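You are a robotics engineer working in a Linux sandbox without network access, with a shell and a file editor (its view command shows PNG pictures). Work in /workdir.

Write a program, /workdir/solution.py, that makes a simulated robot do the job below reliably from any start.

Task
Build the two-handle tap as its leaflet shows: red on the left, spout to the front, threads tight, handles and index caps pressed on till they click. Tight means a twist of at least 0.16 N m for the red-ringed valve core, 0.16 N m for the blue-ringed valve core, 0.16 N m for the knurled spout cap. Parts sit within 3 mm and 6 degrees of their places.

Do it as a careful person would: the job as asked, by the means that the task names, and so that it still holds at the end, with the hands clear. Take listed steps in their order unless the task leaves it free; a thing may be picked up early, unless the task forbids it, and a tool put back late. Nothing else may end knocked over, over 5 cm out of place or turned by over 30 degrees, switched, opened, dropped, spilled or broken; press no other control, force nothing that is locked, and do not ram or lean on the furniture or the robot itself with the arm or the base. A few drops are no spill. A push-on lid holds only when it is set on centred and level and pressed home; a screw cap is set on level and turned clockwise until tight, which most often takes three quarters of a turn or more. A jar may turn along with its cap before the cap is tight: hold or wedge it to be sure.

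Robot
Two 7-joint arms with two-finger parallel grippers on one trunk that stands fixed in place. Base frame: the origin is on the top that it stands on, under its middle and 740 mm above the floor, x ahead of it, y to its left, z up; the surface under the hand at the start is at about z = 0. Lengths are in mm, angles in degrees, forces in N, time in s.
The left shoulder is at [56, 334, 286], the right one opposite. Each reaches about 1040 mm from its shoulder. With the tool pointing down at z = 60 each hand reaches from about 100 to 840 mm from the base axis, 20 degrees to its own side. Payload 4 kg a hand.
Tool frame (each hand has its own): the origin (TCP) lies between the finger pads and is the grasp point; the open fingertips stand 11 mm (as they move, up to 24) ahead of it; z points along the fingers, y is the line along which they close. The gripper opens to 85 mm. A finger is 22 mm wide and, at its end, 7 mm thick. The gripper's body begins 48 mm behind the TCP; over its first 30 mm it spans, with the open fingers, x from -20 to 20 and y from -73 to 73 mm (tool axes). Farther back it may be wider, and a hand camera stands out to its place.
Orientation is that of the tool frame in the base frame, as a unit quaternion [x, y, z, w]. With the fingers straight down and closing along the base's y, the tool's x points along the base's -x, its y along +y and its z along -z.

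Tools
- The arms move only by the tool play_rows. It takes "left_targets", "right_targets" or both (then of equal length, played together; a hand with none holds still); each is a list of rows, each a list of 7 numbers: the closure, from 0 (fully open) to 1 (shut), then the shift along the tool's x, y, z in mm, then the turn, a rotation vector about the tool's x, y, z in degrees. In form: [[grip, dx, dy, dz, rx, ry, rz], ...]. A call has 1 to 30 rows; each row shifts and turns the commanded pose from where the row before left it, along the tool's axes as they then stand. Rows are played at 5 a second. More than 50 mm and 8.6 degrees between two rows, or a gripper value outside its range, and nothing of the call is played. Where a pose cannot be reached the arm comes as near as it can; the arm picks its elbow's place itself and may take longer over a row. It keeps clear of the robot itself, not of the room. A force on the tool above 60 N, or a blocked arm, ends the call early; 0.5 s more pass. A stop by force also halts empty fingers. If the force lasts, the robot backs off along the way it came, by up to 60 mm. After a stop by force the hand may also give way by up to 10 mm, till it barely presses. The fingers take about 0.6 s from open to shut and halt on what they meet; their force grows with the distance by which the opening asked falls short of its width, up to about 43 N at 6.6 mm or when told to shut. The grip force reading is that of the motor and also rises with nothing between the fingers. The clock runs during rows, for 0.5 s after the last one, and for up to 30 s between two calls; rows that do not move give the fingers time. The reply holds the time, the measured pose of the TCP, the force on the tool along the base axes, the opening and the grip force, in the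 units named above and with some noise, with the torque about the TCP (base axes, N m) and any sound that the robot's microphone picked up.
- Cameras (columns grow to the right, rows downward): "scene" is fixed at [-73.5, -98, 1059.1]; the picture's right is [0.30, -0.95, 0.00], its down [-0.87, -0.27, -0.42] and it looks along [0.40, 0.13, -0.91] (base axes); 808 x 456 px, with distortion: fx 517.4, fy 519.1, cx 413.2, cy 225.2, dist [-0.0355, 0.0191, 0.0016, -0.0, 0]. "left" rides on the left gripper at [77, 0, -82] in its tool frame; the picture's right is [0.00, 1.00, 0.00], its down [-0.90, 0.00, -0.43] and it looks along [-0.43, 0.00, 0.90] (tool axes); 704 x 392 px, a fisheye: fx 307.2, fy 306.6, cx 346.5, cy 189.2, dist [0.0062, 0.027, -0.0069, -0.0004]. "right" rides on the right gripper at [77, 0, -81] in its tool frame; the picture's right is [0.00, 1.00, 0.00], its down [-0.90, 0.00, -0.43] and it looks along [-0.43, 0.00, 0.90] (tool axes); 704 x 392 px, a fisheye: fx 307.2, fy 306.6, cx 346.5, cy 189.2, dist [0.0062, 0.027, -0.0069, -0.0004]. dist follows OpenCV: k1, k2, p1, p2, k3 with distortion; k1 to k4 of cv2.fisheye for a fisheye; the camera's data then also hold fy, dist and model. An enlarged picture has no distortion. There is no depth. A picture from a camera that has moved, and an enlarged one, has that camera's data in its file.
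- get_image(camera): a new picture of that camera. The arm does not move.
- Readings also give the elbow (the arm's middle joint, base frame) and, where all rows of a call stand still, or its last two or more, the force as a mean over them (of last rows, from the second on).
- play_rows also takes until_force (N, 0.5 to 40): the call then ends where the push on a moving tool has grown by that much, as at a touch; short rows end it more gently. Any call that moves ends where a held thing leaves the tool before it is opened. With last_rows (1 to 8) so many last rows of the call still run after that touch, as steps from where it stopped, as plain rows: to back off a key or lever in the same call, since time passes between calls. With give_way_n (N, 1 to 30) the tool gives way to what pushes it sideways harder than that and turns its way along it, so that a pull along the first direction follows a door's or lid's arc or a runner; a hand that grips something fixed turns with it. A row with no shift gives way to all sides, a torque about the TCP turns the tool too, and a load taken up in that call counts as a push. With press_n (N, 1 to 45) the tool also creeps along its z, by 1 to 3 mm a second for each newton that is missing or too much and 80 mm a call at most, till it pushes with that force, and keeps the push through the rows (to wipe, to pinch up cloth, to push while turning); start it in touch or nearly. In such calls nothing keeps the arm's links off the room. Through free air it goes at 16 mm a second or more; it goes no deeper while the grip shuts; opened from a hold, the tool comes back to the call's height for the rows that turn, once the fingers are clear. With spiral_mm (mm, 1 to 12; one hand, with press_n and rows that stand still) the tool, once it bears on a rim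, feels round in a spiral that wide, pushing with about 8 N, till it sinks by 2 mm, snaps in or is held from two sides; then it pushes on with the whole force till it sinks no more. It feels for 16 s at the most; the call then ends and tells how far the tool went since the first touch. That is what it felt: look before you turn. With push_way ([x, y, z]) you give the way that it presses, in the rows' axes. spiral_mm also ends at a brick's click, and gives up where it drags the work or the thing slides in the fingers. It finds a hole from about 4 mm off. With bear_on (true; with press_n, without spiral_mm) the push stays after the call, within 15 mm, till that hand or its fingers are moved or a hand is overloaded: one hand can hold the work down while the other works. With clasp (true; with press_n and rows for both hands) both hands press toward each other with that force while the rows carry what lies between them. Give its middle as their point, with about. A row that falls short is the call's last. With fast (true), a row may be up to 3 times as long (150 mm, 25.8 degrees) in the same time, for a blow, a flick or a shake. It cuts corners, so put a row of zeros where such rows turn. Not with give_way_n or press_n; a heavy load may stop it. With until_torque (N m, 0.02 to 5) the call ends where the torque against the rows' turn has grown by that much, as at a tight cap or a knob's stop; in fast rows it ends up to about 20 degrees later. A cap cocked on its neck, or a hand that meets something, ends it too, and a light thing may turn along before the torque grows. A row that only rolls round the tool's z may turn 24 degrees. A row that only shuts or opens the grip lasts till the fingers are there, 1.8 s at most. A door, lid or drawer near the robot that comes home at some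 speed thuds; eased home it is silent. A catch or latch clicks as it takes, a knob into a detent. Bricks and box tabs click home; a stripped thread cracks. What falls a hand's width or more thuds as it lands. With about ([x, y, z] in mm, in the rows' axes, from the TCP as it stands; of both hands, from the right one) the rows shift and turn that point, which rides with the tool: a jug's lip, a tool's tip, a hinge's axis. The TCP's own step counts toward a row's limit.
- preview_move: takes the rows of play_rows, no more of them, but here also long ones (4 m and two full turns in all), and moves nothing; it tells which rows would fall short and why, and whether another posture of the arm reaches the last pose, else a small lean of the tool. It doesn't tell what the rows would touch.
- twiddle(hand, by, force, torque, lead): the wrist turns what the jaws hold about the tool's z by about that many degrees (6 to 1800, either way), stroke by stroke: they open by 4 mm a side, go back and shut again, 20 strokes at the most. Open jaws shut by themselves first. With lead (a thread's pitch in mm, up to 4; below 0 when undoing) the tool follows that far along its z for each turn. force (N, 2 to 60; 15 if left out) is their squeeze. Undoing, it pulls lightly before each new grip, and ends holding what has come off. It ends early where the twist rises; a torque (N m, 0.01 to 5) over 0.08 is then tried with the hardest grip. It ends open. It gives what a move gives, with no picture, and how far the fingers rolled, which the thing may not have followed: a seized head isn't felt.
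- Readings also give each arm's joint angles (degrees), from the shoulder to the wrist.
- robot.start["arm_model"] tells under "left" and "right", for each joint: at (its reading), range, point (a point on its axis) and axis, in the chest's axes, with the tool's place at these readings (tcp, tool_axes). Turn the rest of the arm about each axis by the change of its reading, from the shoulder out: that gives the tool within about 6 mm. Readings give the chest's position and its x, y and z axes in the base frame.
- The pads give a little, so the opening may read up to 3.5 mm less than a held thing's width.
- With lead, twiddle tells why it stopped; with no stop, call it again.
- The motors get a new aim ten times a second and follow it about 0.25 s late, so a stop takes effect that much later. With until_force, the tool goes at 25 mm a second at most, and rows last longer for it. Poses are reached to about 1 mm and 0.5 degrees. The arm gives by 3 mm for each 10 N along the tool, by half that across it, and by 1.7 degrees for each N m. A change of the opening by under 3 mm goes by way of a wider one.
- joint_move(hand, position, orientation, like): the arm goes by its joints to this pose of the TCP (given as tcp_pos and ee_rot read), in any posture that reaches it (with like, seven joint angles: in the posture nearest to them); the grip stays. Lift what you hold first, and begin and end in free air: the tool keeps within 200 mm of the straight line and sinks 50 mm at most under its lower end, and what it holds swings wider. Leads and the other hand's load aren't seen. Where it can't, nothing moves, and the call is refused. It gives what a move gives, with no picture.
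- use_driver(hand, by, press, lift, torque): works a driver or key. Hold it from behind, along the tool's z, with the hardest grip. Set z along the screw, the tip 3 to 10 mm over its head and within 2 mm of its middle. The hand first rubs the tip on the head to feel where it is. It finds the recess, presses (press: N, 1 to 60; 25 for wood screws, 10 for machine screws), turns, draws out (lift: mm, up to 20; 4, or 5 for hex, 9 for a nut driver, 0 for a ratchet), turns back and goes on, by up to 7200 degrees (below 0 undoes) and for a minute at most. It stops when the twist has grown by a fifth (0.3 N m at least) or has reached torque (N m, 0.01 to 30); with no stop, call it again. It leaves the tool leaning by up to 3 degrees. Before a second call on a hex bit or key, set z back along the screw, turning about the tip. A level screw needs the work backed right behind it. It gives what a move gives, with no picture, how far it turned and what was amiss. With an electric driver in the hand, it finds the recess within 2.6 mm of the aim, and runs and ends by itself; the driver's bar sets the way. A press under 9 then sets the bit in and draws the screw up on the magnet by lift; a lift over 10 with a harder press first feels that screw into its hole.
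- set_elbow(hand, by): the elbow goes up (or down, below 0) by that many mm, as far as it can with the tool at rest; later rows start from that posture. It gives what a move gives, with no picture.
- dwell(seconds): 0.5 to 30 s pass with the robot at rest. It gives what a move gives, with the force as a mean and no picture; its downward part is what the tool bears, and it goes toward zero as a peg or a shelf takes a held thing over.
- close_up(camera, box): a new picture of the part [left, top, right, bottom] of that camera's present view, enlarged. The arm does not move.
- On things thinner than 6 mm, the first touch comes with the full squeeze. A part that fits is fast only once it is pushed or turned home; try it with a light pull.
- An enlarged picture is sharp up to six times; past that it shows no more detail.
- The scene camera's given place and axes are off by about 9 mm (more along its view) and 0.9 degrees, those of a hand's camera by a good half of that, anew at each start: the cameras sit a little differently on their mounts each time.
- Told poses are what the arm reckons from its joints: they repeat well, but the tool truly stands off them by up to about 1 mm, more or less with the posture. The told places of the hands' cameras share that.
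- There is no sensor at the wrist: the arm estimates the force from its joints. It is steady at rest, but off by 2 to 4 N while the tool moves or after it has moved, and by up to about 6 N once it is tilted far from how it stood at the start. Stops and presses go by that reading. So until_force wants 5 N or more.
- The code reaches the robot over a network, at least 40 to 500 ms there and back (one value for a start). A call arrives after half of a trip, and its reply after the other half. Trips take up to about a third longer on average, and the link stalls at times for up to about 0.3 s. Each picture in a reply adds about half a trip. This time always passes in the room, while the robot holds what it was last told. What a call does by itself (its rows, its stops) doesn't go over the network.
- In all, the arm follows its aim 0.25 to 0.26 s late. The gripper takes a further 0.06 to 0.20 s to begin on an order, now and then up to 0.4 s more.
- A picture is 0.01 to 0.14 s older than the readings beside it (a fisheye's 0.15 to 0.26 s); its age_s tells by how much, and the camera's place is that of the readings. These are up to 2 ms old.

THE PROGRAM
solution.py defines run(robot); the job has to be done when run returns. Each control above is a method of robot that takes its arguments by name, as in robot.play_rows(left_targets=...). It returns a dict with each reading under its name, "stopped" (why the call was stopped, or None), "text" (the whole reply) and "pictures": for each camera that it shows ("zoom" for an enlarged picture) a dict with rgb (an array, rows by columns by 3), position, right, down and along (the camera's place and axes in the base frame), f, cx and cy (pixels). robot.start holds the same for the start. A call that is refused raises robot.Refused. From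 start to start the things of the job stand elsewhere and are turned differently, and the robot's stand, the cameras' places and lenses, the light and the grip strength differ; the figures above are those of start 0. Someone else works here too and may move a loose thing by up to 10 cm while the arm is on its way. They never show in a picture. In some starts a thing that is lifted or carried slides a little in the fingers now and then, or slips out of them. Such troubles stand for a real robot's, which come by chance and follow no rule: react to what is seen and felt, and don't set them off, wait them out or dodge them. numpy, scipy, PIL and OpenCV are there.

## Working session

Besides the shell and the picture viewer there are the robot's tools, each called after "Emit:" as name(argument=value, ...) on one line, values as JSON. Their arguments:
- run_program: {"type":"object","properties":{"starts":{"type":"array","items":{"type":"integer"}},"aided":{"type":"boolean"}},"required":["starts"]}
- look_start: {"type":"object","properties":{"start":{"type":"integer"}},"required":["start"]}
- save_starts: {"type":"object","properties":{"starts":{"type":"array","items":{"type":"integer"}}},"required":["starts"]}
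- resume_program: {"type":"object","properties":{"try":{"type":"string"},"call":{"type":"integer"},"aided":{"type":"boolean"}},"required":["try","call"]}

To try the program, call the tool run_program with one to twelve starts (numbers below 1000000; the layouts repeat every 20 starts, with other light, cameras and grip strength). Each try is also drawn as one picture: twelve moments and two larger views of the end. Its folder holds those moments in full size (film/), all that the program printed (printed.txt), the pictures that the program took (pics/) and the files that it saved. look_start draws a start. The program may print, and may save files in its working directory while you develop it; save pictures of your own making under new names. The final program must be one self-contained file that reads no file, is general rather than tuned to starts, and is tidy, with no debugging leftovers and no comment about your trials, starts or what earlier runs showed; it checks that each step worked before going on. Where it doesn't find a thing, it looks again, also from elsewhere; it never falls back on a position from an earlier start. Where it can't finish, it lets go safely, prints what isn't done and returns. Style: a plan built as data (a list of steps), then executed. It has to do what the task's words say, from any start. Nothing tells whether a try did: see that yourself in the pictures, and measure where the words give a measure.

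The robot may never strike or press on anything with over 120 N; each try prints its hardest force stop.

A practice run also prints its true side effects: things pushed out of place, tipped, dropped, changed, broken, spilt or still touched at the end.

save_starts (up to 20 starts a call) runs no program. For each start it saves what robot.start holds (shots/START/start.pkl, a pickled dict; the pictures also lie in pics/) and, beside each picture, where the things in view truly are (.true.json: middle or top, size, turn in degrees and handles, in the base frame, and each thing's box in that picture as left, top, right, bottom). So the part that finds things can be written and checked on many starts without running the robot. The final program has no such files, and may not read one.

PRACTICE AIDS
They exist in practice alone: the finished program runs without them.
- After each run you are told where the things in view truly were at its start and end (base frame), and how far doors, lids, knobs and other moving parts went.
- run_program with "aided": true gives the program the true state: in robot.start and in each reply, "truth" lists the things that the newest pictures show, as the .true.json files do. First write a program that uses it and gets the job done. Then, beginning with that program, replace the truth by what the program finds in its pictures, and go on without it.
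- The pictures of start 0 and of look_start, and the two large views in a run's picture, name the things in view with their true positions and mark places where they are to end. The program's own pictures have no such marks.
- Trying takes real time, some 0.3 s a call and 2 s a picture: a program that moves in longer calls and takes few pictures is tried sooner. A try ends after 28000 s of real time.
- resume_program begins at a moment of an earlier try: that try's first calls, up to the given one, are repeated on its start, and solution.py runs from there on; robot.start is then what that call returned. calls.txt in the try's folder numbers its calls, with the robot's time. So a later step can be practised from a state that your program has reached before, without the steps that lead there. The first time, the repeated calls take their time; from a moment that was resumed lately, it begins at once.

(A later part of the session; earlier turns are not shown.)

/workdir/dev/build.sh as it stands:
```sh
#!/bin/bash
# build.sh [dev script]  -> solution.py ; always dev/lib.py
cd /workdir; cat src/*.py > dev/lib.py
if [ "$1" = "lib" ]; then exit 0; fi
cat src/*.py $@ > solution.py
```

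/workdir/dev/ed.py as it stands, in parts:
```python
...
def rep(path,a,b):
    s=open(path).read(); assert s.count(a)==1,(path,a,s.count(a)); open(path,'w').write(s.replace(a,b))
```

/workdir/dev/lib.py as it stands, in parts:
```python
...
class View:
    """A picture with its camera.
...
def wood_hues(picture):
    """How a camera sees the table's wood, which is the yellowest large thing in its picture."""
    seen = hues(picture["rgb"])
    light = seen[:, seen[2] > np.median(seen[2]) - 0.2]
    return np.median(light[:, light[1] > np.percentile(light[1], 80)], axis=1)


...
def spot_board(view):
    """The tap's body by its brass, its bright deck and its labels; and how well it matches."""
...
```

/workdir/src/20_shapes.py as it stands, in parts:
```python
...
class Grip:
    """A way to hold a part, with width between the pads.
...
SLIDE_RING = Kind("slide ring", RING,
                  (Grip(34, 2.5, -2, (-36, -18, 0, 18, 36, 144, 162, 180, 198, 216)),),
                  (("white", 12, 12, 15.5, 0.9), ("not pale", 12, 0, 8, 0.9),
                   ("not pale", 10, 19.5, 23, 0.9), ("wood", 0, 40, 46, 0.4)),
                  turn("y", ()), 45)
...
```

```bash
cd /workdir; cat src/85_fit.py src/90_plan.py; cat dev/t_full.py dev/t_drop.py; ls dev
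```

```text
# ---------------------------------------------------------------- fitting the parts

TORQUE = 0.28           # N m; well over the 0.16 that counts as tight, as the reading is rough
LEAST_TORQUE = 0.2      # what will do if the fingers slip before that
THREAD_PITCH = 1.5
ARM_GIVE = 0.3          # mm for each N of push along the tool
SLACK = 2.5             # how far over the right height a lowered part may come to rest


@dataclass(frozen=True)
class Fitting:
    """How a part goes onto the tap.

    Its foot enters at one height, is lowered to rest and ends at home, fastened if it has to be.
    yaws are the ways in which it may be turned from the body's back.
    """
    kind: Kind
    station: float
    entry: float
    rest: float
    home: float
    fasten: object = None
    yaws: tuple = tuple(range(0, 360, 15))

    def is_home(self, part):
        return part is not None and part.foot[2] < self.home + 3


def fit_on_station(view, board, fitting, others, hides):
    """The best fit of a fitting's part anywhere along its station's axis."""
    shape = fitting.kind.shape
    solids = [(CUP, board.place(HOT), UPRIGHT), (CUP, board.place(COLD), UPRIGHT),
              (POST, board.place(MIDDLE), UPRIGHT)] + [(p.kind.shape, p.foot, p.axes) for p in others]

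    def hidden(points):
        return np.any([hides(points)] + [s.contains((points - foot) @ axes) for s, foot, axes in solids], 0)

    def measured(z):
        foot, axes = board.place(fitting.station, z), square
        if shape.limbs:
            turned = turn("z", np.arange(0, 360 / len(fitting.yaws), 2)) @ square
            _, axes = search([view], shape, [(foot, a) for a in turned], play, hides, 1.5)[0]
        start = np.append(search([view], shape, [(foot, axes)], play, hidden)[0][0] - foot, 0)
        return refine([view], shape, lambda n: (foot + n[:3], turn("z", n[3]) @ axes),
                      (0.1, 0.1, 5, 5), hidden, start)

    play, square = spread_over(1, 0.5, *UPRIGHT[:2]), turn("z", board.yaw + fitting.yaws[0])
    poses = [(board.place(fitting.station, z), square) for z in np.arange(fitting.home, fitting.entry + 1)]
    likeliest = search([view], shape, poses, play, hidden)[0][0][2]
    return max(map(measured, {fitting.home, likeliest}), key=lambda fit: fit.quality)


def inspect(bench, fitting):
    """Looks for a fitting's part on its station, from more sides unless it is seen to be home.

    Gives the hand that looked and the part, if it is there.
    """
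    kind, seen = fitting.kind, []
    hand = min(bench.hands, key=lambda hand: hand.place[2])
    over = hand.board.place(fitting.station, HOVER + 10)
    others = [part for part in bench.fitted if part.kind is not kind]
    for side in (0, 70, -70):
        if side or apart(hand.place, over) > 10:
            bench.travel(Stance(hand, over, hand_axes(hand.board.yaw + side + 10 * bench.tries)))
        view = hand.look(at(over, fitting.home + kind.shape.height), 90)
        fit = fit_on_station(view, hand.board, fitting, others, hand.hides)
        part = Part(kind, fit.foot, fit.axes, fit.quality)
        if fit.quality > 0.42 and tint_share(view, part) > 0.55:
            if fitting.is_home(part):
                return hand, part
            seen.append(part)
    return hand, max(seen, key=lambda part: part.score, default=None)


def offer(bench, hand, fitting):
    """Brings the held part level and centred to just over its station."""
    def poses(z, yaws):
        axes = turn("z", yaws) @ hand.load.axes.T
        return hand.board.place(fitting.station, z) - axes @ hand.load.foot, axes

    load = hand.load
    top = max(HOVER, fitting.entry + 30 + load.foot[2])
    stance = bench.best_stance(hand, *poses(fitting.rest + 6, hand.board.yaw + np.array(fitting.yaws)),
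                               load.grip.width + 10, top=top)
    if not stance:
        raise Trouble(f"the {hand.side} hand cannot bring the {load.kind.name} to its place")
    bench.travel(stance.raised_to(top))
    check_hold(hand, load)
    measure_load(hand)
    if not load.ready:
        raise Trouble(f"the {load.kind.name} has shifted between the fingers")
    hand.go(*poses(fitting.entry + 4, bearing(stance.axes @ load.axes[:, 0])), pace=5, until_force=9)


def lower(hand, fitting):
    """Lowers the held part till it rests, feeling for the way if it catches on a rim."""
    def left():
        return hand.held_part().foot[2] - fitting.rest

    for feeling in (False, False, True):
        if feeling:
            hand.play([STILL] * 3, press_n=10, spiral_mm=4)
        hand.slide(hand.aim - (left() + 3) * UP, pace=3, until_force=8)
        check_hold(hand, hand.load)
        if left() > SLACK:
            measure_load(hand)
        if left() < SLACK:
            return
    raise Trouble(f"the {fitting.kind.name} does not go onto its place")


def twiddle(hand):
    """Turns a threaded part on; gives how far the fingers rolled and whether it became tight."""
    reply = hand.take(hand.call("twiddle", hand=hand.side, by=1500, force=25, torque=TORQUE,
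                                lead=THREAD_PITCH))
    hand.aim_here()
    hand.gap, hand.load = hand.opening, None
    rolled = re.search(r"fingers rolled: -?([\d.]+)", reply["text"])
    slipped = re.search(r"strokes slip, at about ([\d.]+) N m", reply["text"])
    twist = TORQUE if "rose to the torque" in reply["text"] else float(slipped[1]) if slipped else 0
    return float(rolled[1]) if rolled else 0.0, twist >= LEAST_TORQUE


def screw_tight(hand, fitting):
    """Screws the held part down till it is tight, and is so again with a new grip."""
    grip, height = hand.load.grip, min(hand.held_part().foot[2], fitting.rest)
    was_tight = False
    for _ in range(7):
        place = hand.board.place(fitting.station,
                                 max(height, fitting.home + 1) + grip.tips + tip_reach(grip.width))
        if np.linalg.norm(hand.place - place) > 1.5 or angle_between(hand.axes[:, 2], -UP) > 1.5:
            hand.let_go()
            hand.go(place, hand_axes(bearing(hand.axes[:, 0])), pace=3)
        rolled, tight = twiddle(hand)
        if tight and was_tight and rolled < 500:
            return
        was_tight, height = tight, height - THREAD_PITCH * rolled / 360
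    raise Trouble(f"the {fitting.kind.name} does not become tight")


def press_home(hand, fitting):
    """Lets go of the part and presses it on with the shut fingertips till it clicks.

    Fingers that still gripped it could lever it out again as the push eases.
    """
    hand.let_go()
    hand.lift()
    hand.set_gap(0)
    home = hand.board.place(fitting.station, fitting.home + fitting.kind.shape.height + tip_reach(0))
    for force in (20, 35):
        hand.go(home + 10 * UP, hand_axes(bearing(hand.axes[:, 0])), pace=5, until_force=9)
        hand.slide(home, pace=2, until_force=7)
        hand.play([STILL] * 10, press_n=force)
        short = hand.place[2] - home[2]
        hand.play([(0, 0, -ARM_GIVE * force / 3, 0, 0, 0)] * 3)
        hand.aim_here()
        hand.go(home + 10 * UP, pace=3)
        sounds = re.findall(r"snap|click|pop", " ".join(re.findall(r"heard:.*", hand.heard)))
        if sounds and sounds[-1] != "pop":
            return
    if sounds or short > 1:
        raise Trouble(f"the {fitting.kind.name} does not click home")


def fit_part(bench, fitting):
    """Puts one part on the tap, or finishes one that is there already, and checks it."""
    kind = fitting.kind
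    hand, part = inspect(bench, fitting) if bench.lacks(kind) and bench.tries else (None, None)
    if not part:
        if bench.lacks(kind):
            seek(bench, kind)
        choice = [part for part in bench.loose if part.kind is kind]
        if not choice:
            raise Trouble(f"the {kind.name} is nowhere to be seen")
        station = bench.board.place(fitting.station)
        hand = fetch(bench, min(choice, key=lambda part: apart(part.foot, station)))
        offer(bench, hand, fitting)
    elif fitting.fasten or not fitting.is_home(part):
        grasp = choose_grasp(bench, replace(part, foot=part.foot + 2 * UP), [hand], HOVER)
        hand.set_gap(grasp.gap)
        bench.travel(grasp.stance.raised_to(HOVER + 20))
        come_down(bench, grasp.stance, grasp.stance.place - 2 * UP)
        close_on(hand, part, grasp.load)
    if hand.load:
        hand.heard = ""
        lower(hand, fitting)
        if fitting.fasten:
            fitting.fasten(hand, fitting)
        hand.let_go()
        hand.lift()
        hand.set_gap(85)
        _, part = inspect(bench, fitting)
    if not fitting.is_home(part):
        raise Trouble(f"the {kind.name} is not seen in its place")
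    bench.fitted.append(part)
    bench.wanted.remove(kind)


def centre_spout(bench, fitting):
    """Checks that the spout points to the front, and brings it there between the fingers if not."""
    for _ in range(8):
        hand, spout = inspect(bench, replace(fitting, entry=fitting.home))
        if not spout:
            raise Trouble("the spout is not seen on its post")
        bench.fitted = [part for part in bench.fitted if part.kind is not SPOUT] + [spout]
        off = wrap(hand.board.yaw + fitting.yaws[0] - spout.yaw)
        if abs(off) < 2:
            return
        yaw = spout.yaw + np.clip(off, -12, 12)
        arch = spout.foot + 90 * heading(yaw) + 84 * UP
        stance = bench.best_stance(hand, np.array([arch, arch]), hand_axes(yaw + np.array([0, 180])),
                                   85, top=HOVER, skip=spout)
        if not stance:
            raise Trouble("there is no room to turn the spout")
        bench.travel(stance.raised_to(HOVER))
        come_down(bench, stance, stance.place)
        for gap in (55, 45, 35, 25, 15, 40):
            hand.set_gap(gap)
        free_hands(bench)
    raise Trouble("the spout does not stay to the front")


# ---------------------------------------------------------------- the plan

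TRIES = 9
SQUARE = (0, 90, 180, 270)
SPOUT_TO_FRONT = Fitting(SPOUT, MIDDLE, 114.5, 57, 57, yaws=(180,))

PLAN = [
    ("find the tap's body and its parts", get_ready),
    ("put a seat into the left cup", fit_part, Fitting(VALVE_SEAT, HOT, 70, 65, 44)),
    ("put a seat into the right cup", fit_part, Fitting(VALVE_SEAT, COLD, 70, 65, 44)),
    ("screw in the red core", fit_part, Fitting(RED_CORE, HOT, 70, 62.7, 58, screw_tight)),
    ("screw in the blue core", fit_part, Fitting(BLUE_CORE, COLD, 70, 62.7, 58, screw_tight)),
    ("put on the left shroud", fit_part, Fitting(CHROME_SHROUD, HOT, 105, 44, 44)),
    ("put on the right shroud", fit_part, Fitting(CHROME_SHROUD, COLD, 105, 44, 44)),
    ("put on the slide ring", fit_part, Fitting(SLIDE_RING, MIDDLE, 114.5, 58, 52)),
    ("put on the spout", fit_part, SPOUT_TO_FRONT),
    ("turn the spout to the front", centre_spout, SPOUT_TO_FRONT),
    ("screw on the spout cap", fit_part, Fitting(SPOUT_CAP, MIDDLE, 114.5, 110.7, 105, screw_tight)),
    ("press on the red handle", fit_part, Fitting(RED_HANDLE, HOT, 105, 92, 90, press_home, SQUARE)),
    ("press on the blue handle", fit_part, Fitting(BLUE_HANDLE, COLD, 105, 92, 90, press_home, SQUARE)),
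    ("press in the red index cap", fit_part, Fitting(RED_INDEX, HOT, 115, 109.3, 108, press_home)),
    ("press in the blue index cap", fit_part, Fitting(BLUE_INDEX, COLD, 115, 109.3, 108, press_home)),
    ("see that the spout is still to the front", centre_spout, SPOUT_TO_FRONT),
]


def carry_out(bench, title, action, *arguments):
    """Tries a step till it has worked; tells whether it has."""
    for bench.tries in range(TRIES):
        try:
            free_hands(bench)
            action(bench, *arguments)
            return True
        except Trouble as trouble:
            print(f"Trouble while trying to {title}: {trouble}")
    return False


def run(robot):
    bench = Bench(robot, [step[2].kind for step in PLAN if step[1] is fit_part])
    left = list(PLAN)
    while left and carry_out(bench, *left[0]):
        left.pop(0)
    if bench.room:
        carry_out(bench, "take the hands away", Bench.park_both)
    print("Not done: " + "; ".join(step[0] for step in left) if left else "The tap is built.")

import pickle,traceback
_run=run
def wrap_fn(name,show):
    f=globals()[name]
    def g(*a,**k):
        t=time.process_time()
        try: r=f(*a,**k)
        except Trouble as e: log('   !',name,e);raise
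        s=show(r,*a)
        if s: log('  ',name,s,'cpu%.1f'%(time.process_time()-t))
        return r
    globals()[name]=g
def sp(p): return p and f"{p.kind.name} [{short(p.foot)}] yaw{p.yaw:.0f} tilt{p.tilt:.0f} s{p.score:.2f}"
def ss(s): return f"{s.hand.side} [{short(s.place)}] yaw{bearing(s.axes[:,0]):.0f} pitch{-np.degrees(np.arcsin(s.axes[2,0])):.0f} sw{s.swivel} cost{s.cost:.0f}"
def sf(f): return f"[{short(f.foot)}] yaw{bearing(f.axes[:,0]):.0f} tilt{angle_between(f.axes[:,2],UP):.1f} q{f.quality:.2f}"
def after_ready(r,b):
    pickle.dump({h.side:(h.mount,h.drift,h.board.middle,h.board.yaw,h.camera_place,h.camera_axes) for h in b.hands},open('cal.pkl','wb'))
    pickle.dump(vars(b.room),open('room.pkl','wb'));return str([h.board for h in b.hands])
wrap_fn('get_ready',after_ready)
wrap_fn('take_stock',lambda r,b,s:'; '.join(map(sp,b.loose)))
wrap_fn('choose_grasp',lambda r,*a:ss(r.stance)+f' gap{r.gap} pinch[{short(r.load.pinched)}]')
QS=[]
wrap_fn('fit_resting',lambda r,*a:QS.append(r.quality))
wrap_fn('look_closely',lambda r,b,h,p:sp(p)+' q%.2f'%max(QS))
_lc=look_closely
def look_closely(*a):
    QS.clear()
    try: return _lc(*a)
    except Trouble: log('   QS',np.round(QS,2).tolist());raise
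wrap_fn('fit_held',lambda r,v,s,foot,axes,piv,tool,hid:f"d[{short((r.foot-foot)@tool)}] lean{angle_between(r.axes[:,2],axes[:,2]):.1f} q{r.quality:.2f}")
wrap_fn('fit_on_station',lambda r,v,board,f,*a:f.kind.name+' '+sf(r)+' dz%.1f'%(r.foot[2]-f.home))
wrap_fn('fit_fallen',lambda r,*a:sf(r))
wrap_fn('tint_share',lambda r,*a:None if r>0.6 or r<0.1 else '%.2f'%r)
wrap_fn('lower',lambda r,h,f:'foot z%.1f'%h.held_part().foot[2])
wrap_fn('set_down',lambda r,*a:sp(r))
PLAN[0]=(PLAN[0][0],get_ready)
_carry=carry_out
def carry_out(bench,title,*a):
    bench.hands[0].robot.bench=bench;log('=====',title,'cpu%.0f'%time.process_time());return _carry(bench,title,*a)
_print=print
def print(*a,**k):
    if 'file' in k: return _print(*a,**k)
    log('!!!!!',*a);_print(str(a[0]).replace('Trouble while trying to ','')[:130])
def run(robot):
    try: _run(Logged(robot))
    except Exception as e: log(traceback.format_exc());print(repr(e)[:150])
_offer=offer;DROPPED=set();RNG=[]
def offer(bench,hand,fitting):
    if not RNG: RNG.append(np.random.default_rng(int(hand.lens['rgb'].sum())))
    rng=RNG[0]
    if fitting not in DROPPED:
        DROPPED.add(fitting)
        if rng.random()<DROP.get(fitting.kind.shape,0.4):
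            u=rng.uniform(0,0.85);goal=hand.board.place(fitting.station,200);start=hand.aim.copy()
            p=start+u*(goal-start);d=unit(at(goal-start,0))*rng.uniform(0,20)
            if apart(p,bench.board.middle)<200: p[2]=195
            hand.go(at(start,p[2]));hand.slide(p)
            log('   DROP',fitting.kind.name,'u%.2f'%u,hand.place)
            hand.gap=hand.opening+6;hand.play([[*d@hand.aim_axes,0,0,0]]*2);hand.set_gap(0)
            raise Trouble('DROP')
    return _offer(bench,hand,fitting)
DROP={RING:0.7,HUB:0.7,CAP:0.7,SEAT:0.4,CORE:0.25,SHROUD:0.4,HANDLE:0.35,INDEX:0.6}
def print(*a,**k):
    if 'file' in k: return _print(*a,**k)
    log('!!!!!',*a)
    if 'Trouble' not in str(a[0]): _print(str(a[0])[:60])
M0.npy
P0.pkl
a.png
b.png
base0.py
build.sh
cal0.pkl
ed.py
ev_cast.py
ev_cast2.py
ev_close.py
ev_flip.py
ev_grasp.py
ev_held.py
ev_new.py
ev_parts.py
ev_right.py
ev_station.py
ev_stock.py
fake.py
geo1.py
geo2.py
hs.py
lib.py
log.py
mont.py
pics.py
prof.py
scenes0.png
scenes12.png
scenes16.png
scenes4.png
scenes8.png
seg.sh
sets.py
show.pkl
st.py
stats.py
t_drop.py
t_first.py
t_full.py
t_geo.py
t_latch.py
t_second.py
t_show.py
t_survey.py
util.py
```

```bash
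cd /workdir; dev/build.sh lib; cat dev/ev_grasp.py; (time timeout 500 python dev/ev_grasp.py) 2>&1 | tail -40 | cut -c1-200
```

```text
import sys,time; sys.path.insert(0,'/workdir/dev')
from fake import *
from multiprocessing import Pool
def one(s):
    b=Bench(FakeRobot(s),KINDS);T=truth(s)
    for h in b.hands: h.joints=parked(h).solve()[0]; h.place=parked(h).place
    b.board=spot_board(View(b.hands[0].robot.start['pictures']['scene']))[1]
    b.board=Board(at(np.round((b.board.middle[:2]-(5,0))/50)*50+(5,0),0),0)
    L=[t for t in T if 'leaflet' in t['name']][0];yaw=L['yaw']+90
    b.loose=[Part(*p) for p in true_parts(s)]
    b.room=Room(np.array([-150,-500]),np.array([L['centre'][0]+90,max(max(p.foot[1] for p in b.loose)+35,420)]),at(L['centre'],0)-72*heading(yaw),yaw)
    out=[]
    for k in KINDS:
        P=[p for p in b.loose if p.kind is k]
        if not P: continue
        t=time.time()
        try:
            g=choose_grasp(b,P[0],b.hands)
            if g.stance.cost>10: out.append(f"{k.name.split()[-1]}{P[0].foot[:2].round().astype(int).tolist()}{'' if g.load.ready else 'R'}c{g.stance.cost:.0f}t{time.time()-t:.0f}")
        except Trouble: out.append(f'NONE {k.name} {P[0].foot}')
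        b.loose.remove(P[0])
    return f"{s} {b.board.middle[:2]} "+' '.join(out).replace(', ',',')
if __name__=='__main__':
    for l in Pool(2).map(one,range(20)): print(l)
multiprocessing.pool.RemoteTraceback: 
"""
Traceback (most recent call last):
  File "/workdir/dev/ev_grasp.py", line 7, in one
    b.board=spot_board(View(b.hands[0].robot.start['pictures']['scene']))[1]
            ~~~~~~~~~~^^^^^^^^^^^^^^^^^^^^^^^^^^^^^^^^^^^^^^^^^^^^^^^^^^^
  File "/workdir/dev/lib.py", line 700, in spot_board
    masks = {name: cv2.GaussianBlur(mask, (0, 0), 1.0) for name, mask in tints(view).items()}
                                                                         ~~~~~^^^^^^
  File "/workdir/dev/lib.py", line 560, in tints
    seen, wood = hues(view.rgb), view.picture["wood"]
                                 ~~~~~~~~~~~~^^^^^^^^
KeyError: 'wood'
"""

The above exception was the direct cause of the following exception:

Traceback (most recent call last):
  File "/workdir/dev/ev_grasp.py", line 24, in <module>
    for l in Pool(2).map(one,range(20)): print(l)
             ~~~~~~~~~~~^^^^^^^^^^^^^^^
KeyError: 'wood'

real	0m1.078s
user	0m0.944s
sys	0m0.271s
```

```bash
cd /workdir; cat dev/log.py; cat dev/stats.py; cat dev/seg.sh; cat dev/ed.py
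```

```text
import time, re, json
TRUTHS=open('truths.txt','w')
LOG=open('log.txt','w')
np.set_printoptions(suppress=True,linewidth=200,precision=1)
def log(*a):
    print(*a,file=LOG,flush=True)
def short(v): return ','.join(f'{x:.1f}'.rstrip('0').rstrip('.').replace('-0','0') if abs(x)<0.05 else f'{x:.1f}' for x in v)
class Logged:
    def __init__(s,robot):
        s.r=robot;s.start=robot.start;s.Refused=robot.Refused;s.n=0;s.truth=robot.start.get('truth');s.pics=0;s.known=[dict(t) for t in s.truth or []];s.bench=None;s.rel=None
    def tr(s,name,near):
        T=[t for t in (s.truth or []) if t['name']==name]
        if T:
            t=min(T,key=lambda t:apart(t['centre'],near));log('   TRUTH',t['name'],t['centre'],'yaw',t['yaw'],'tilt',t['tilt'])
    def watch(s,r):
        held=[h for h in (s.bench.hands if s.bench else []) if h.load]
        h=held[0] if held else None
        if not h: s.rel=None
        T=list(s.truth or [])
        if h:
            R=Rotation.from_quat(r[h.side+'_ee_rot']).as_matrix();P=np.array(r[h.side+'_tcp_pos'])
            mine=[t for t in T if t['name']==h.load.kind.name and np.linalg.norm(t['centre']-P)<(95 if 'swivel' in t['name'] else 42)]
            if mine and h.gap<1:
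                t=min(mine,key=lambda t:np.linalg.norm(t['centre']-P));rel=(t['centre']-P)@R
                tilt=t['tilt']-angle_between((R@h.load.axes)[:,2],UP)
                if s.rel is None or np.abs(rel-s.rel[:3]).max()>1.9 or abs(tilt-s.rel[3])>3: log('   HELD' if s.rel is None else '   SLID',t['name'],rel,'tilt %.0f'%tilt,'exp',h.load.foot+h.load.axes[:,2]*h.load.kind.shape.height/2);s.rel=np.append(rel,tilt)
        for t in T:
            if h and t['name']==h.load.kind.name or t['centre'][2]>45: continue
            if not any(k['name']==t['name'] and np.linalg.norm(np.subtract(k['centre'],t['centre']))<3 and abs(k['tilt']-t['tilt'])<6 for k in s.known):
                old=[k for k in s.known if k['name']==t['name']]
                if len(old)>=(2 if t['name'] in('valve seat','chrome shroud') else 1): log('   MOVED',t['name'],'->',t['centre'],'yaw',t['yaw'],'tilt',t['tilt'])
                s.known.append(dict(t))
    def __getattr__(s,name):
        def f(**k):
            s.n+=1
            h=k.get('hand') or k.get('camera') or ('left' if 'left_targets' in k else 'right')
            d=[(f'{len(b)}x[{short(b[-1][:4])}]' if a.endswith('targets') else f'{a}={b}') for a,b in k.items() if a not in('orientation','hand','like','position','camera','box')]
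            try: r=getattr(s.r,name)(**k)
            except s.Refused as e: s.n-=1;log('  #',name,h,k,'REFUSED',e);raise
            s.truth=r.get('truth')
            extra=[l for l in r['text'].split('\n') if not re.match(r'(left|right)(_| joints)|chest|t:|.*times; it has|taken',l)]
            extra=[re.sub(r'; the commanded pose now lies.*| \((left|right) hand\)','',e).replace('the force on the tool changed by as much as was asked','TOUCH') for e in extra]
            st=f"t{r['t']:.0f} p[{short(r[h+'_tcp_pos'])}] F[{short(r[h+'_contact_force'])}] T{r[h+'_wrist_torque'][2]} o{r[h+'_opening']}" if 't' in r and h+'_tcp_pos' in r else ''
            if name=='joint_move': st+=f" q{np.round(r[h+'_joint angles']).astype(int).tolist()}".replace(', ',',')
            if name=='close_up': st+=f'pic{s.pics}';print(json.dumps([s.pics,h,s.truth]),file=TRUTHS,flush=True);s.pics+=1
            log('  #%d'%s.n,{'play_rows':'rows','joint_move':'jm','close_up':'cu'}.get(name,name),h[0],*d,'>',st,*extra)
            if 'left_tcp_pos' in r: s.last=r
            s.watch(s.last)
            return r
        return f
import sys,re,glob,numpy as np
from collections import defaultdict
np.set_printoptions(precision=2,suppress=True,linewidth=200)
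D=defaultdict(list)
for f in sum((sorted(glob.glob(f'/workdir/runs/{a}*/log.txt')) for a in sys.argv[1:]),[]):
    run=f.split('/')[-2];step='';n=defaultdict(int)
    for l in open(f):
        if l.startswith('====='): step=re.sub(r' cpu\d+\s*','',l).split()[-1]; step='index' if 'index' in l else step
        m=re.search(r'pic(\d+)',l)
        if m: pic=m[1]
        m=re.match(r'   (look_closely|fit_held|fit_on_station) .*q(\d\.\d+)(?: dz(\S+))?',l)
        if m:
            D[m[1][:8],step].append((float(m[2]),run[:3]+'/'+run[9:]+':'+pic))
            if m[3]: D['dz',step].append((float(m[3]),run[:3]+'/'+run[9:]+':'+pic))
        m=re.match(r'   lower foot z(\S+)',l)
        if m: D['lower',step].append((float(m[1]),run[:3]+'/'+run[9:]))
        for k in ('set_down','spiral','SLID','REFUSED','!!!!!','left the tool','thud','crack'):
            if k in l: n[k]+=1
    print(run,dict(n))
for k in sorted(D):
    v=sorted(D[k]);a=np.array([x[0] for x in v])
    print(*k,len(a),np.percentile(a,[0,10,50,100]),v[0][1],v[-1][1] if k[0] in('dz','lower') else '')
#!/bin/bash
# seg.sh run 'step words' [n] : condensed log of a step
awk -v p="$2" '/^=====/{on=index($0,p)} on' /workdir/runs/$1/log.txt | awk '/ cu . > pic/{pic=$NF} !/^  #/{print $0, ($1~/look_|fit_|QS/?pic:"")} /^  #.*(stopped|heard|spiral)/{print}' | grep -v "has_its_tint\|^   ! " | sed 's/ cpu[0-9.]*//; s/Trouble while trying to [^:]*://; s/-ringed//; s/^ *//; s/cross //; s/valve //' | cut -c1-${4:-135} | head -${3:-50}
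def sub(path,a,b,new):
    s=open(path).read()
    i=s.index(a); j=s.index(b,i) if b else len(s)
    open(path,'w').write(s[:i]+new+s[j:])
def rep(path,a,b):
    s=open(path).read(); assert s.count(a)==1,(path,a,s.count(a)); open(path,'w').write(s.replace(a,b))
```

```bash
cd /workdir; python - <<'E'
import sys; sys.path.insert(0,'dev')
from ed import *
rep('dev/ev_grasp.py',"b.board=spot_board(View(b.hands[0].robot.start['pictures']['scene']))[1]","pic=b.hands[0].robot.start['pictures']['scene'];b.board=spot_board(View({**pic,'wood':wood_hues(pic)}))[1]")
E
(time timeout 550 python dev/ev_grasp.py) 2>&1 | tail -40 | cut -c1-220
```

```text
multiprocessing.pool.RemoteTraceback: 
"""
Traceback (most recent call last):
  File "/workdir/dev/ev_grasp.py", line 21, in one
    b.loose.remove(P[0])
    ~~~~~~~~~~~~~~^^^^^^
ValueError: list.remove(x): x not in list
"""

The above exception was the direct cause of the following exception:

Traceback (most recent call last):
  File "/workdir/dev/ev_grasp.py", line 24, in <module>
    for l in Pool(2).map(one,range(20)): print(l)
             ~~~~~~~~~~~^^^^^^^^^^^^^^^
ValueError: list.remove(x): x not in list

real	1m36.067s
user	2m29.142s
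sys	0m1.161s
```

```bash
cd /workdir; python - <<'E'
import sys; sys.path.insert(0,'dev')
from ed import *
rep('dev/ev_grasp.py',"        b.loose.remove(P[0])\n","        if P[0] in b.loose: b.loose.remove(P[0])\n")
rep('dev/ev_grasp.py',"Pool(2).map(","Pool(2).imap(")
E
(time timeout 550 python dev/ev_grasp.py) 2>&1 | tail -40 | cut -c1-260
```

```text
0 [355.   0.] cap[179,286]Rc55t3 cap[246,-360]c12t1
1 [355.   0.] core[116,-253]Rc60t3 shroud[374,386]Rc55t3 cap[218,331]Rc55t3
2 [ 355. -100.] shroud[92,18]Rc55t4 handle[294,-364]Rc50t0 cap[198,-360]Rc55t3
3 [255. -50.] handle[154,221]Rc54t1 handle[221,-303]c25t0
4 [305. -50.] seat[220,392]Rc60t2 core[26,222]Rc56t2 core[73,-240]Rc60t2 cap[174,-409]Rc55t1
5 [305.  50.] cap[464,419]Rc55t3 handle[380,402]Rc50t1 cap[297,398]Rc50t2 cap[173,-277]Rc55t3
6 [355. -50.] seat[165,252]Rc55t4 shroud[202,-284]Rc55t3
7 [ 355. -100.] 
8 [ 355. -100.] 
9 [ 355. -100.] core[53,200]Rc54t1 shroud[171,-320]Rc57t2
10 [ 355. -100.] shroud[203,-288]Rc55t2
11 [305. -50.] seat[189,-400]Rc55t1 core[170,390]Rc75t1 core[156,-217]Rc53t3 cap[166,252]Rc55t3 cap[196,-458]Rc50t1
12 [305.  50.] seat[252,-379]Rc50t1 core[231,529]Rc67t2 core[1,-214]c29t2 cap[274,379]Rc50t1 cap[135,-325]Rc60t5
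13 [ 355. -100.] seat[239,-448]Rc50t1 cap[175,241]Rc54t2
14 [355.  50.] seat[538,410]Rc56t3 cap[159,344]Rc60t2
15 [355.   0.] core[236,381]Rc60t1 shroud[226,-327]c12t1 cap[175,-265]Rc55t2
16 [355.   0.] seat[201,-298]Rc55t4 core[191,305]Rc55t3
17 [305. -50.] cap[281,-379]Rc50t1
18 [ 255. -100.] seat[190,-274]Rc55t4 handle[233,-398]Rc50t0 cap[128,255]Rc60t3
19 [205.   0.] seat[58,62]Rc55t5 NONE blue-ringed valve core [189.  18.   0.] shroud[169,465]Rc75t1 handle[281,378]Rc50t0 cap[208,302]Rc55t3 cap[267,-384]Rc50t1

real	1m31.158s
user	2m27.808s
sys	0m0.986s
```

```bash
cd /workdir; grep -h "get_ready" runs/020_start39/log.txt | cut -c1-250; grep -h "choose_grasp" runs/020_start39/log.txt | head -14 | cut -c1-160
```

```text
   get_ready [Board(middle=array([254.7,   0.1,   0. ]), yaw=np.float64(-0.084740940995565)), Board(middle=array([254.4,   0.2,   0. ]), yaw=np.float64(0.13812963750570692))] cpu35.1
   choose_grasp right [56.4,63.4,27.3] yaw68 pitch25 sw0 cost67 gap39.6 pinch[6.0,0,18.5] cpu4.5
   choose_grasp right [57.9,63.8,27.3] yaw67 pitch25 sw0 cost61 gap39.6 pinch[6.0,0,18.5] cpu1.7
   choose_grasp right [134.6,140.1,28.9] yaw52 pitch-0 sw0 cost-17 gap39.6 pinch[0,0,20.9] cpu0.1
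   choose_grasp right [134.4,141.7,28.9] yaw53 pitch-0 sw0 cost-17 gap39.6 pinch[0,0,20.9] cpu0.1
   choose_grasp right [298.3,-188.4,28.9] yaw-3 pitch-0 sw0 cost-18 gap39.6 pinch[0,0,20.9] cpu0.1
   choose_grasp right [300.0,-188.4,28.9] yaw1 pitch-0 sw0 cost-18 gap39.6 pinch[0,0,20.9] cpu0.1
   choose_grasp right [342.8,-15.0,36.5] yaw12 pitch-0 sw0 cost-18 gap48.5 pinch[0,0,18.5] cpu0.1
   choose_grasp right [344.7,-15.8,36.5] yaw13 pitch-0 sw0 cost-18 gap48.5 pinch[0,0,18.5] cpu0.1
   choose_grasp right [188.2,18.0,36.5] yaw3 pitch-0 sw0 cost1 gap48.5 pinch[0,0,18.5] cpu0.5
   choose_grasp right [188.5,18.1,36.5] yaw3 pitch-0 sw0 cost2 gap48.5 pinch[0,0,18.5] cpu0.5
   choose_grasp left [2.8,-117.3,36.4] yaw-101 pitch-0 sw0 cost-16 gap58 pinch[0,0,12.4] cpu0.1
   choose_grasp left [4.6,-115.9,36.4] yaw-98 pitch-0 sw0 cost-18 gap58 pinch[0,0,12.4] cpu0.1
   choose_grasp left [172.5,463.2,30.9] yaw-30 pitch35 sw0 cost60 gap58 pinch[0,0,8.4] cpu0.4
   choose_grasp left [173.6,464.4,30.9] yaw-24 pitch35 sw0 cost60 gap58 pinch[0,0,8.4] cpu0.4
```

```bash
cd /workdir; cp -r src old/src_v4; python - <<'E'
import sys; sys.path.insert(0,'dev')
from ed import *
rep('src/20_shapes.py',"""                  (Grip(34, 2.5, -2, (-36, -18, 0, 18, 36, 144, 162, 180, 198, 216)),),
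""","""                  (Grip(34, 2.5, -2, (-36, -18, 0, 18, 36, 144, 162, 180, 198, 216)),
                   Grip(34, 3.5, 1)),
""")
E
dev/build.sh dev/log.py dev/t_full.py; python -c "import ast;ast.parse(open('solution.py').read())"
```

```text
(no output)
```

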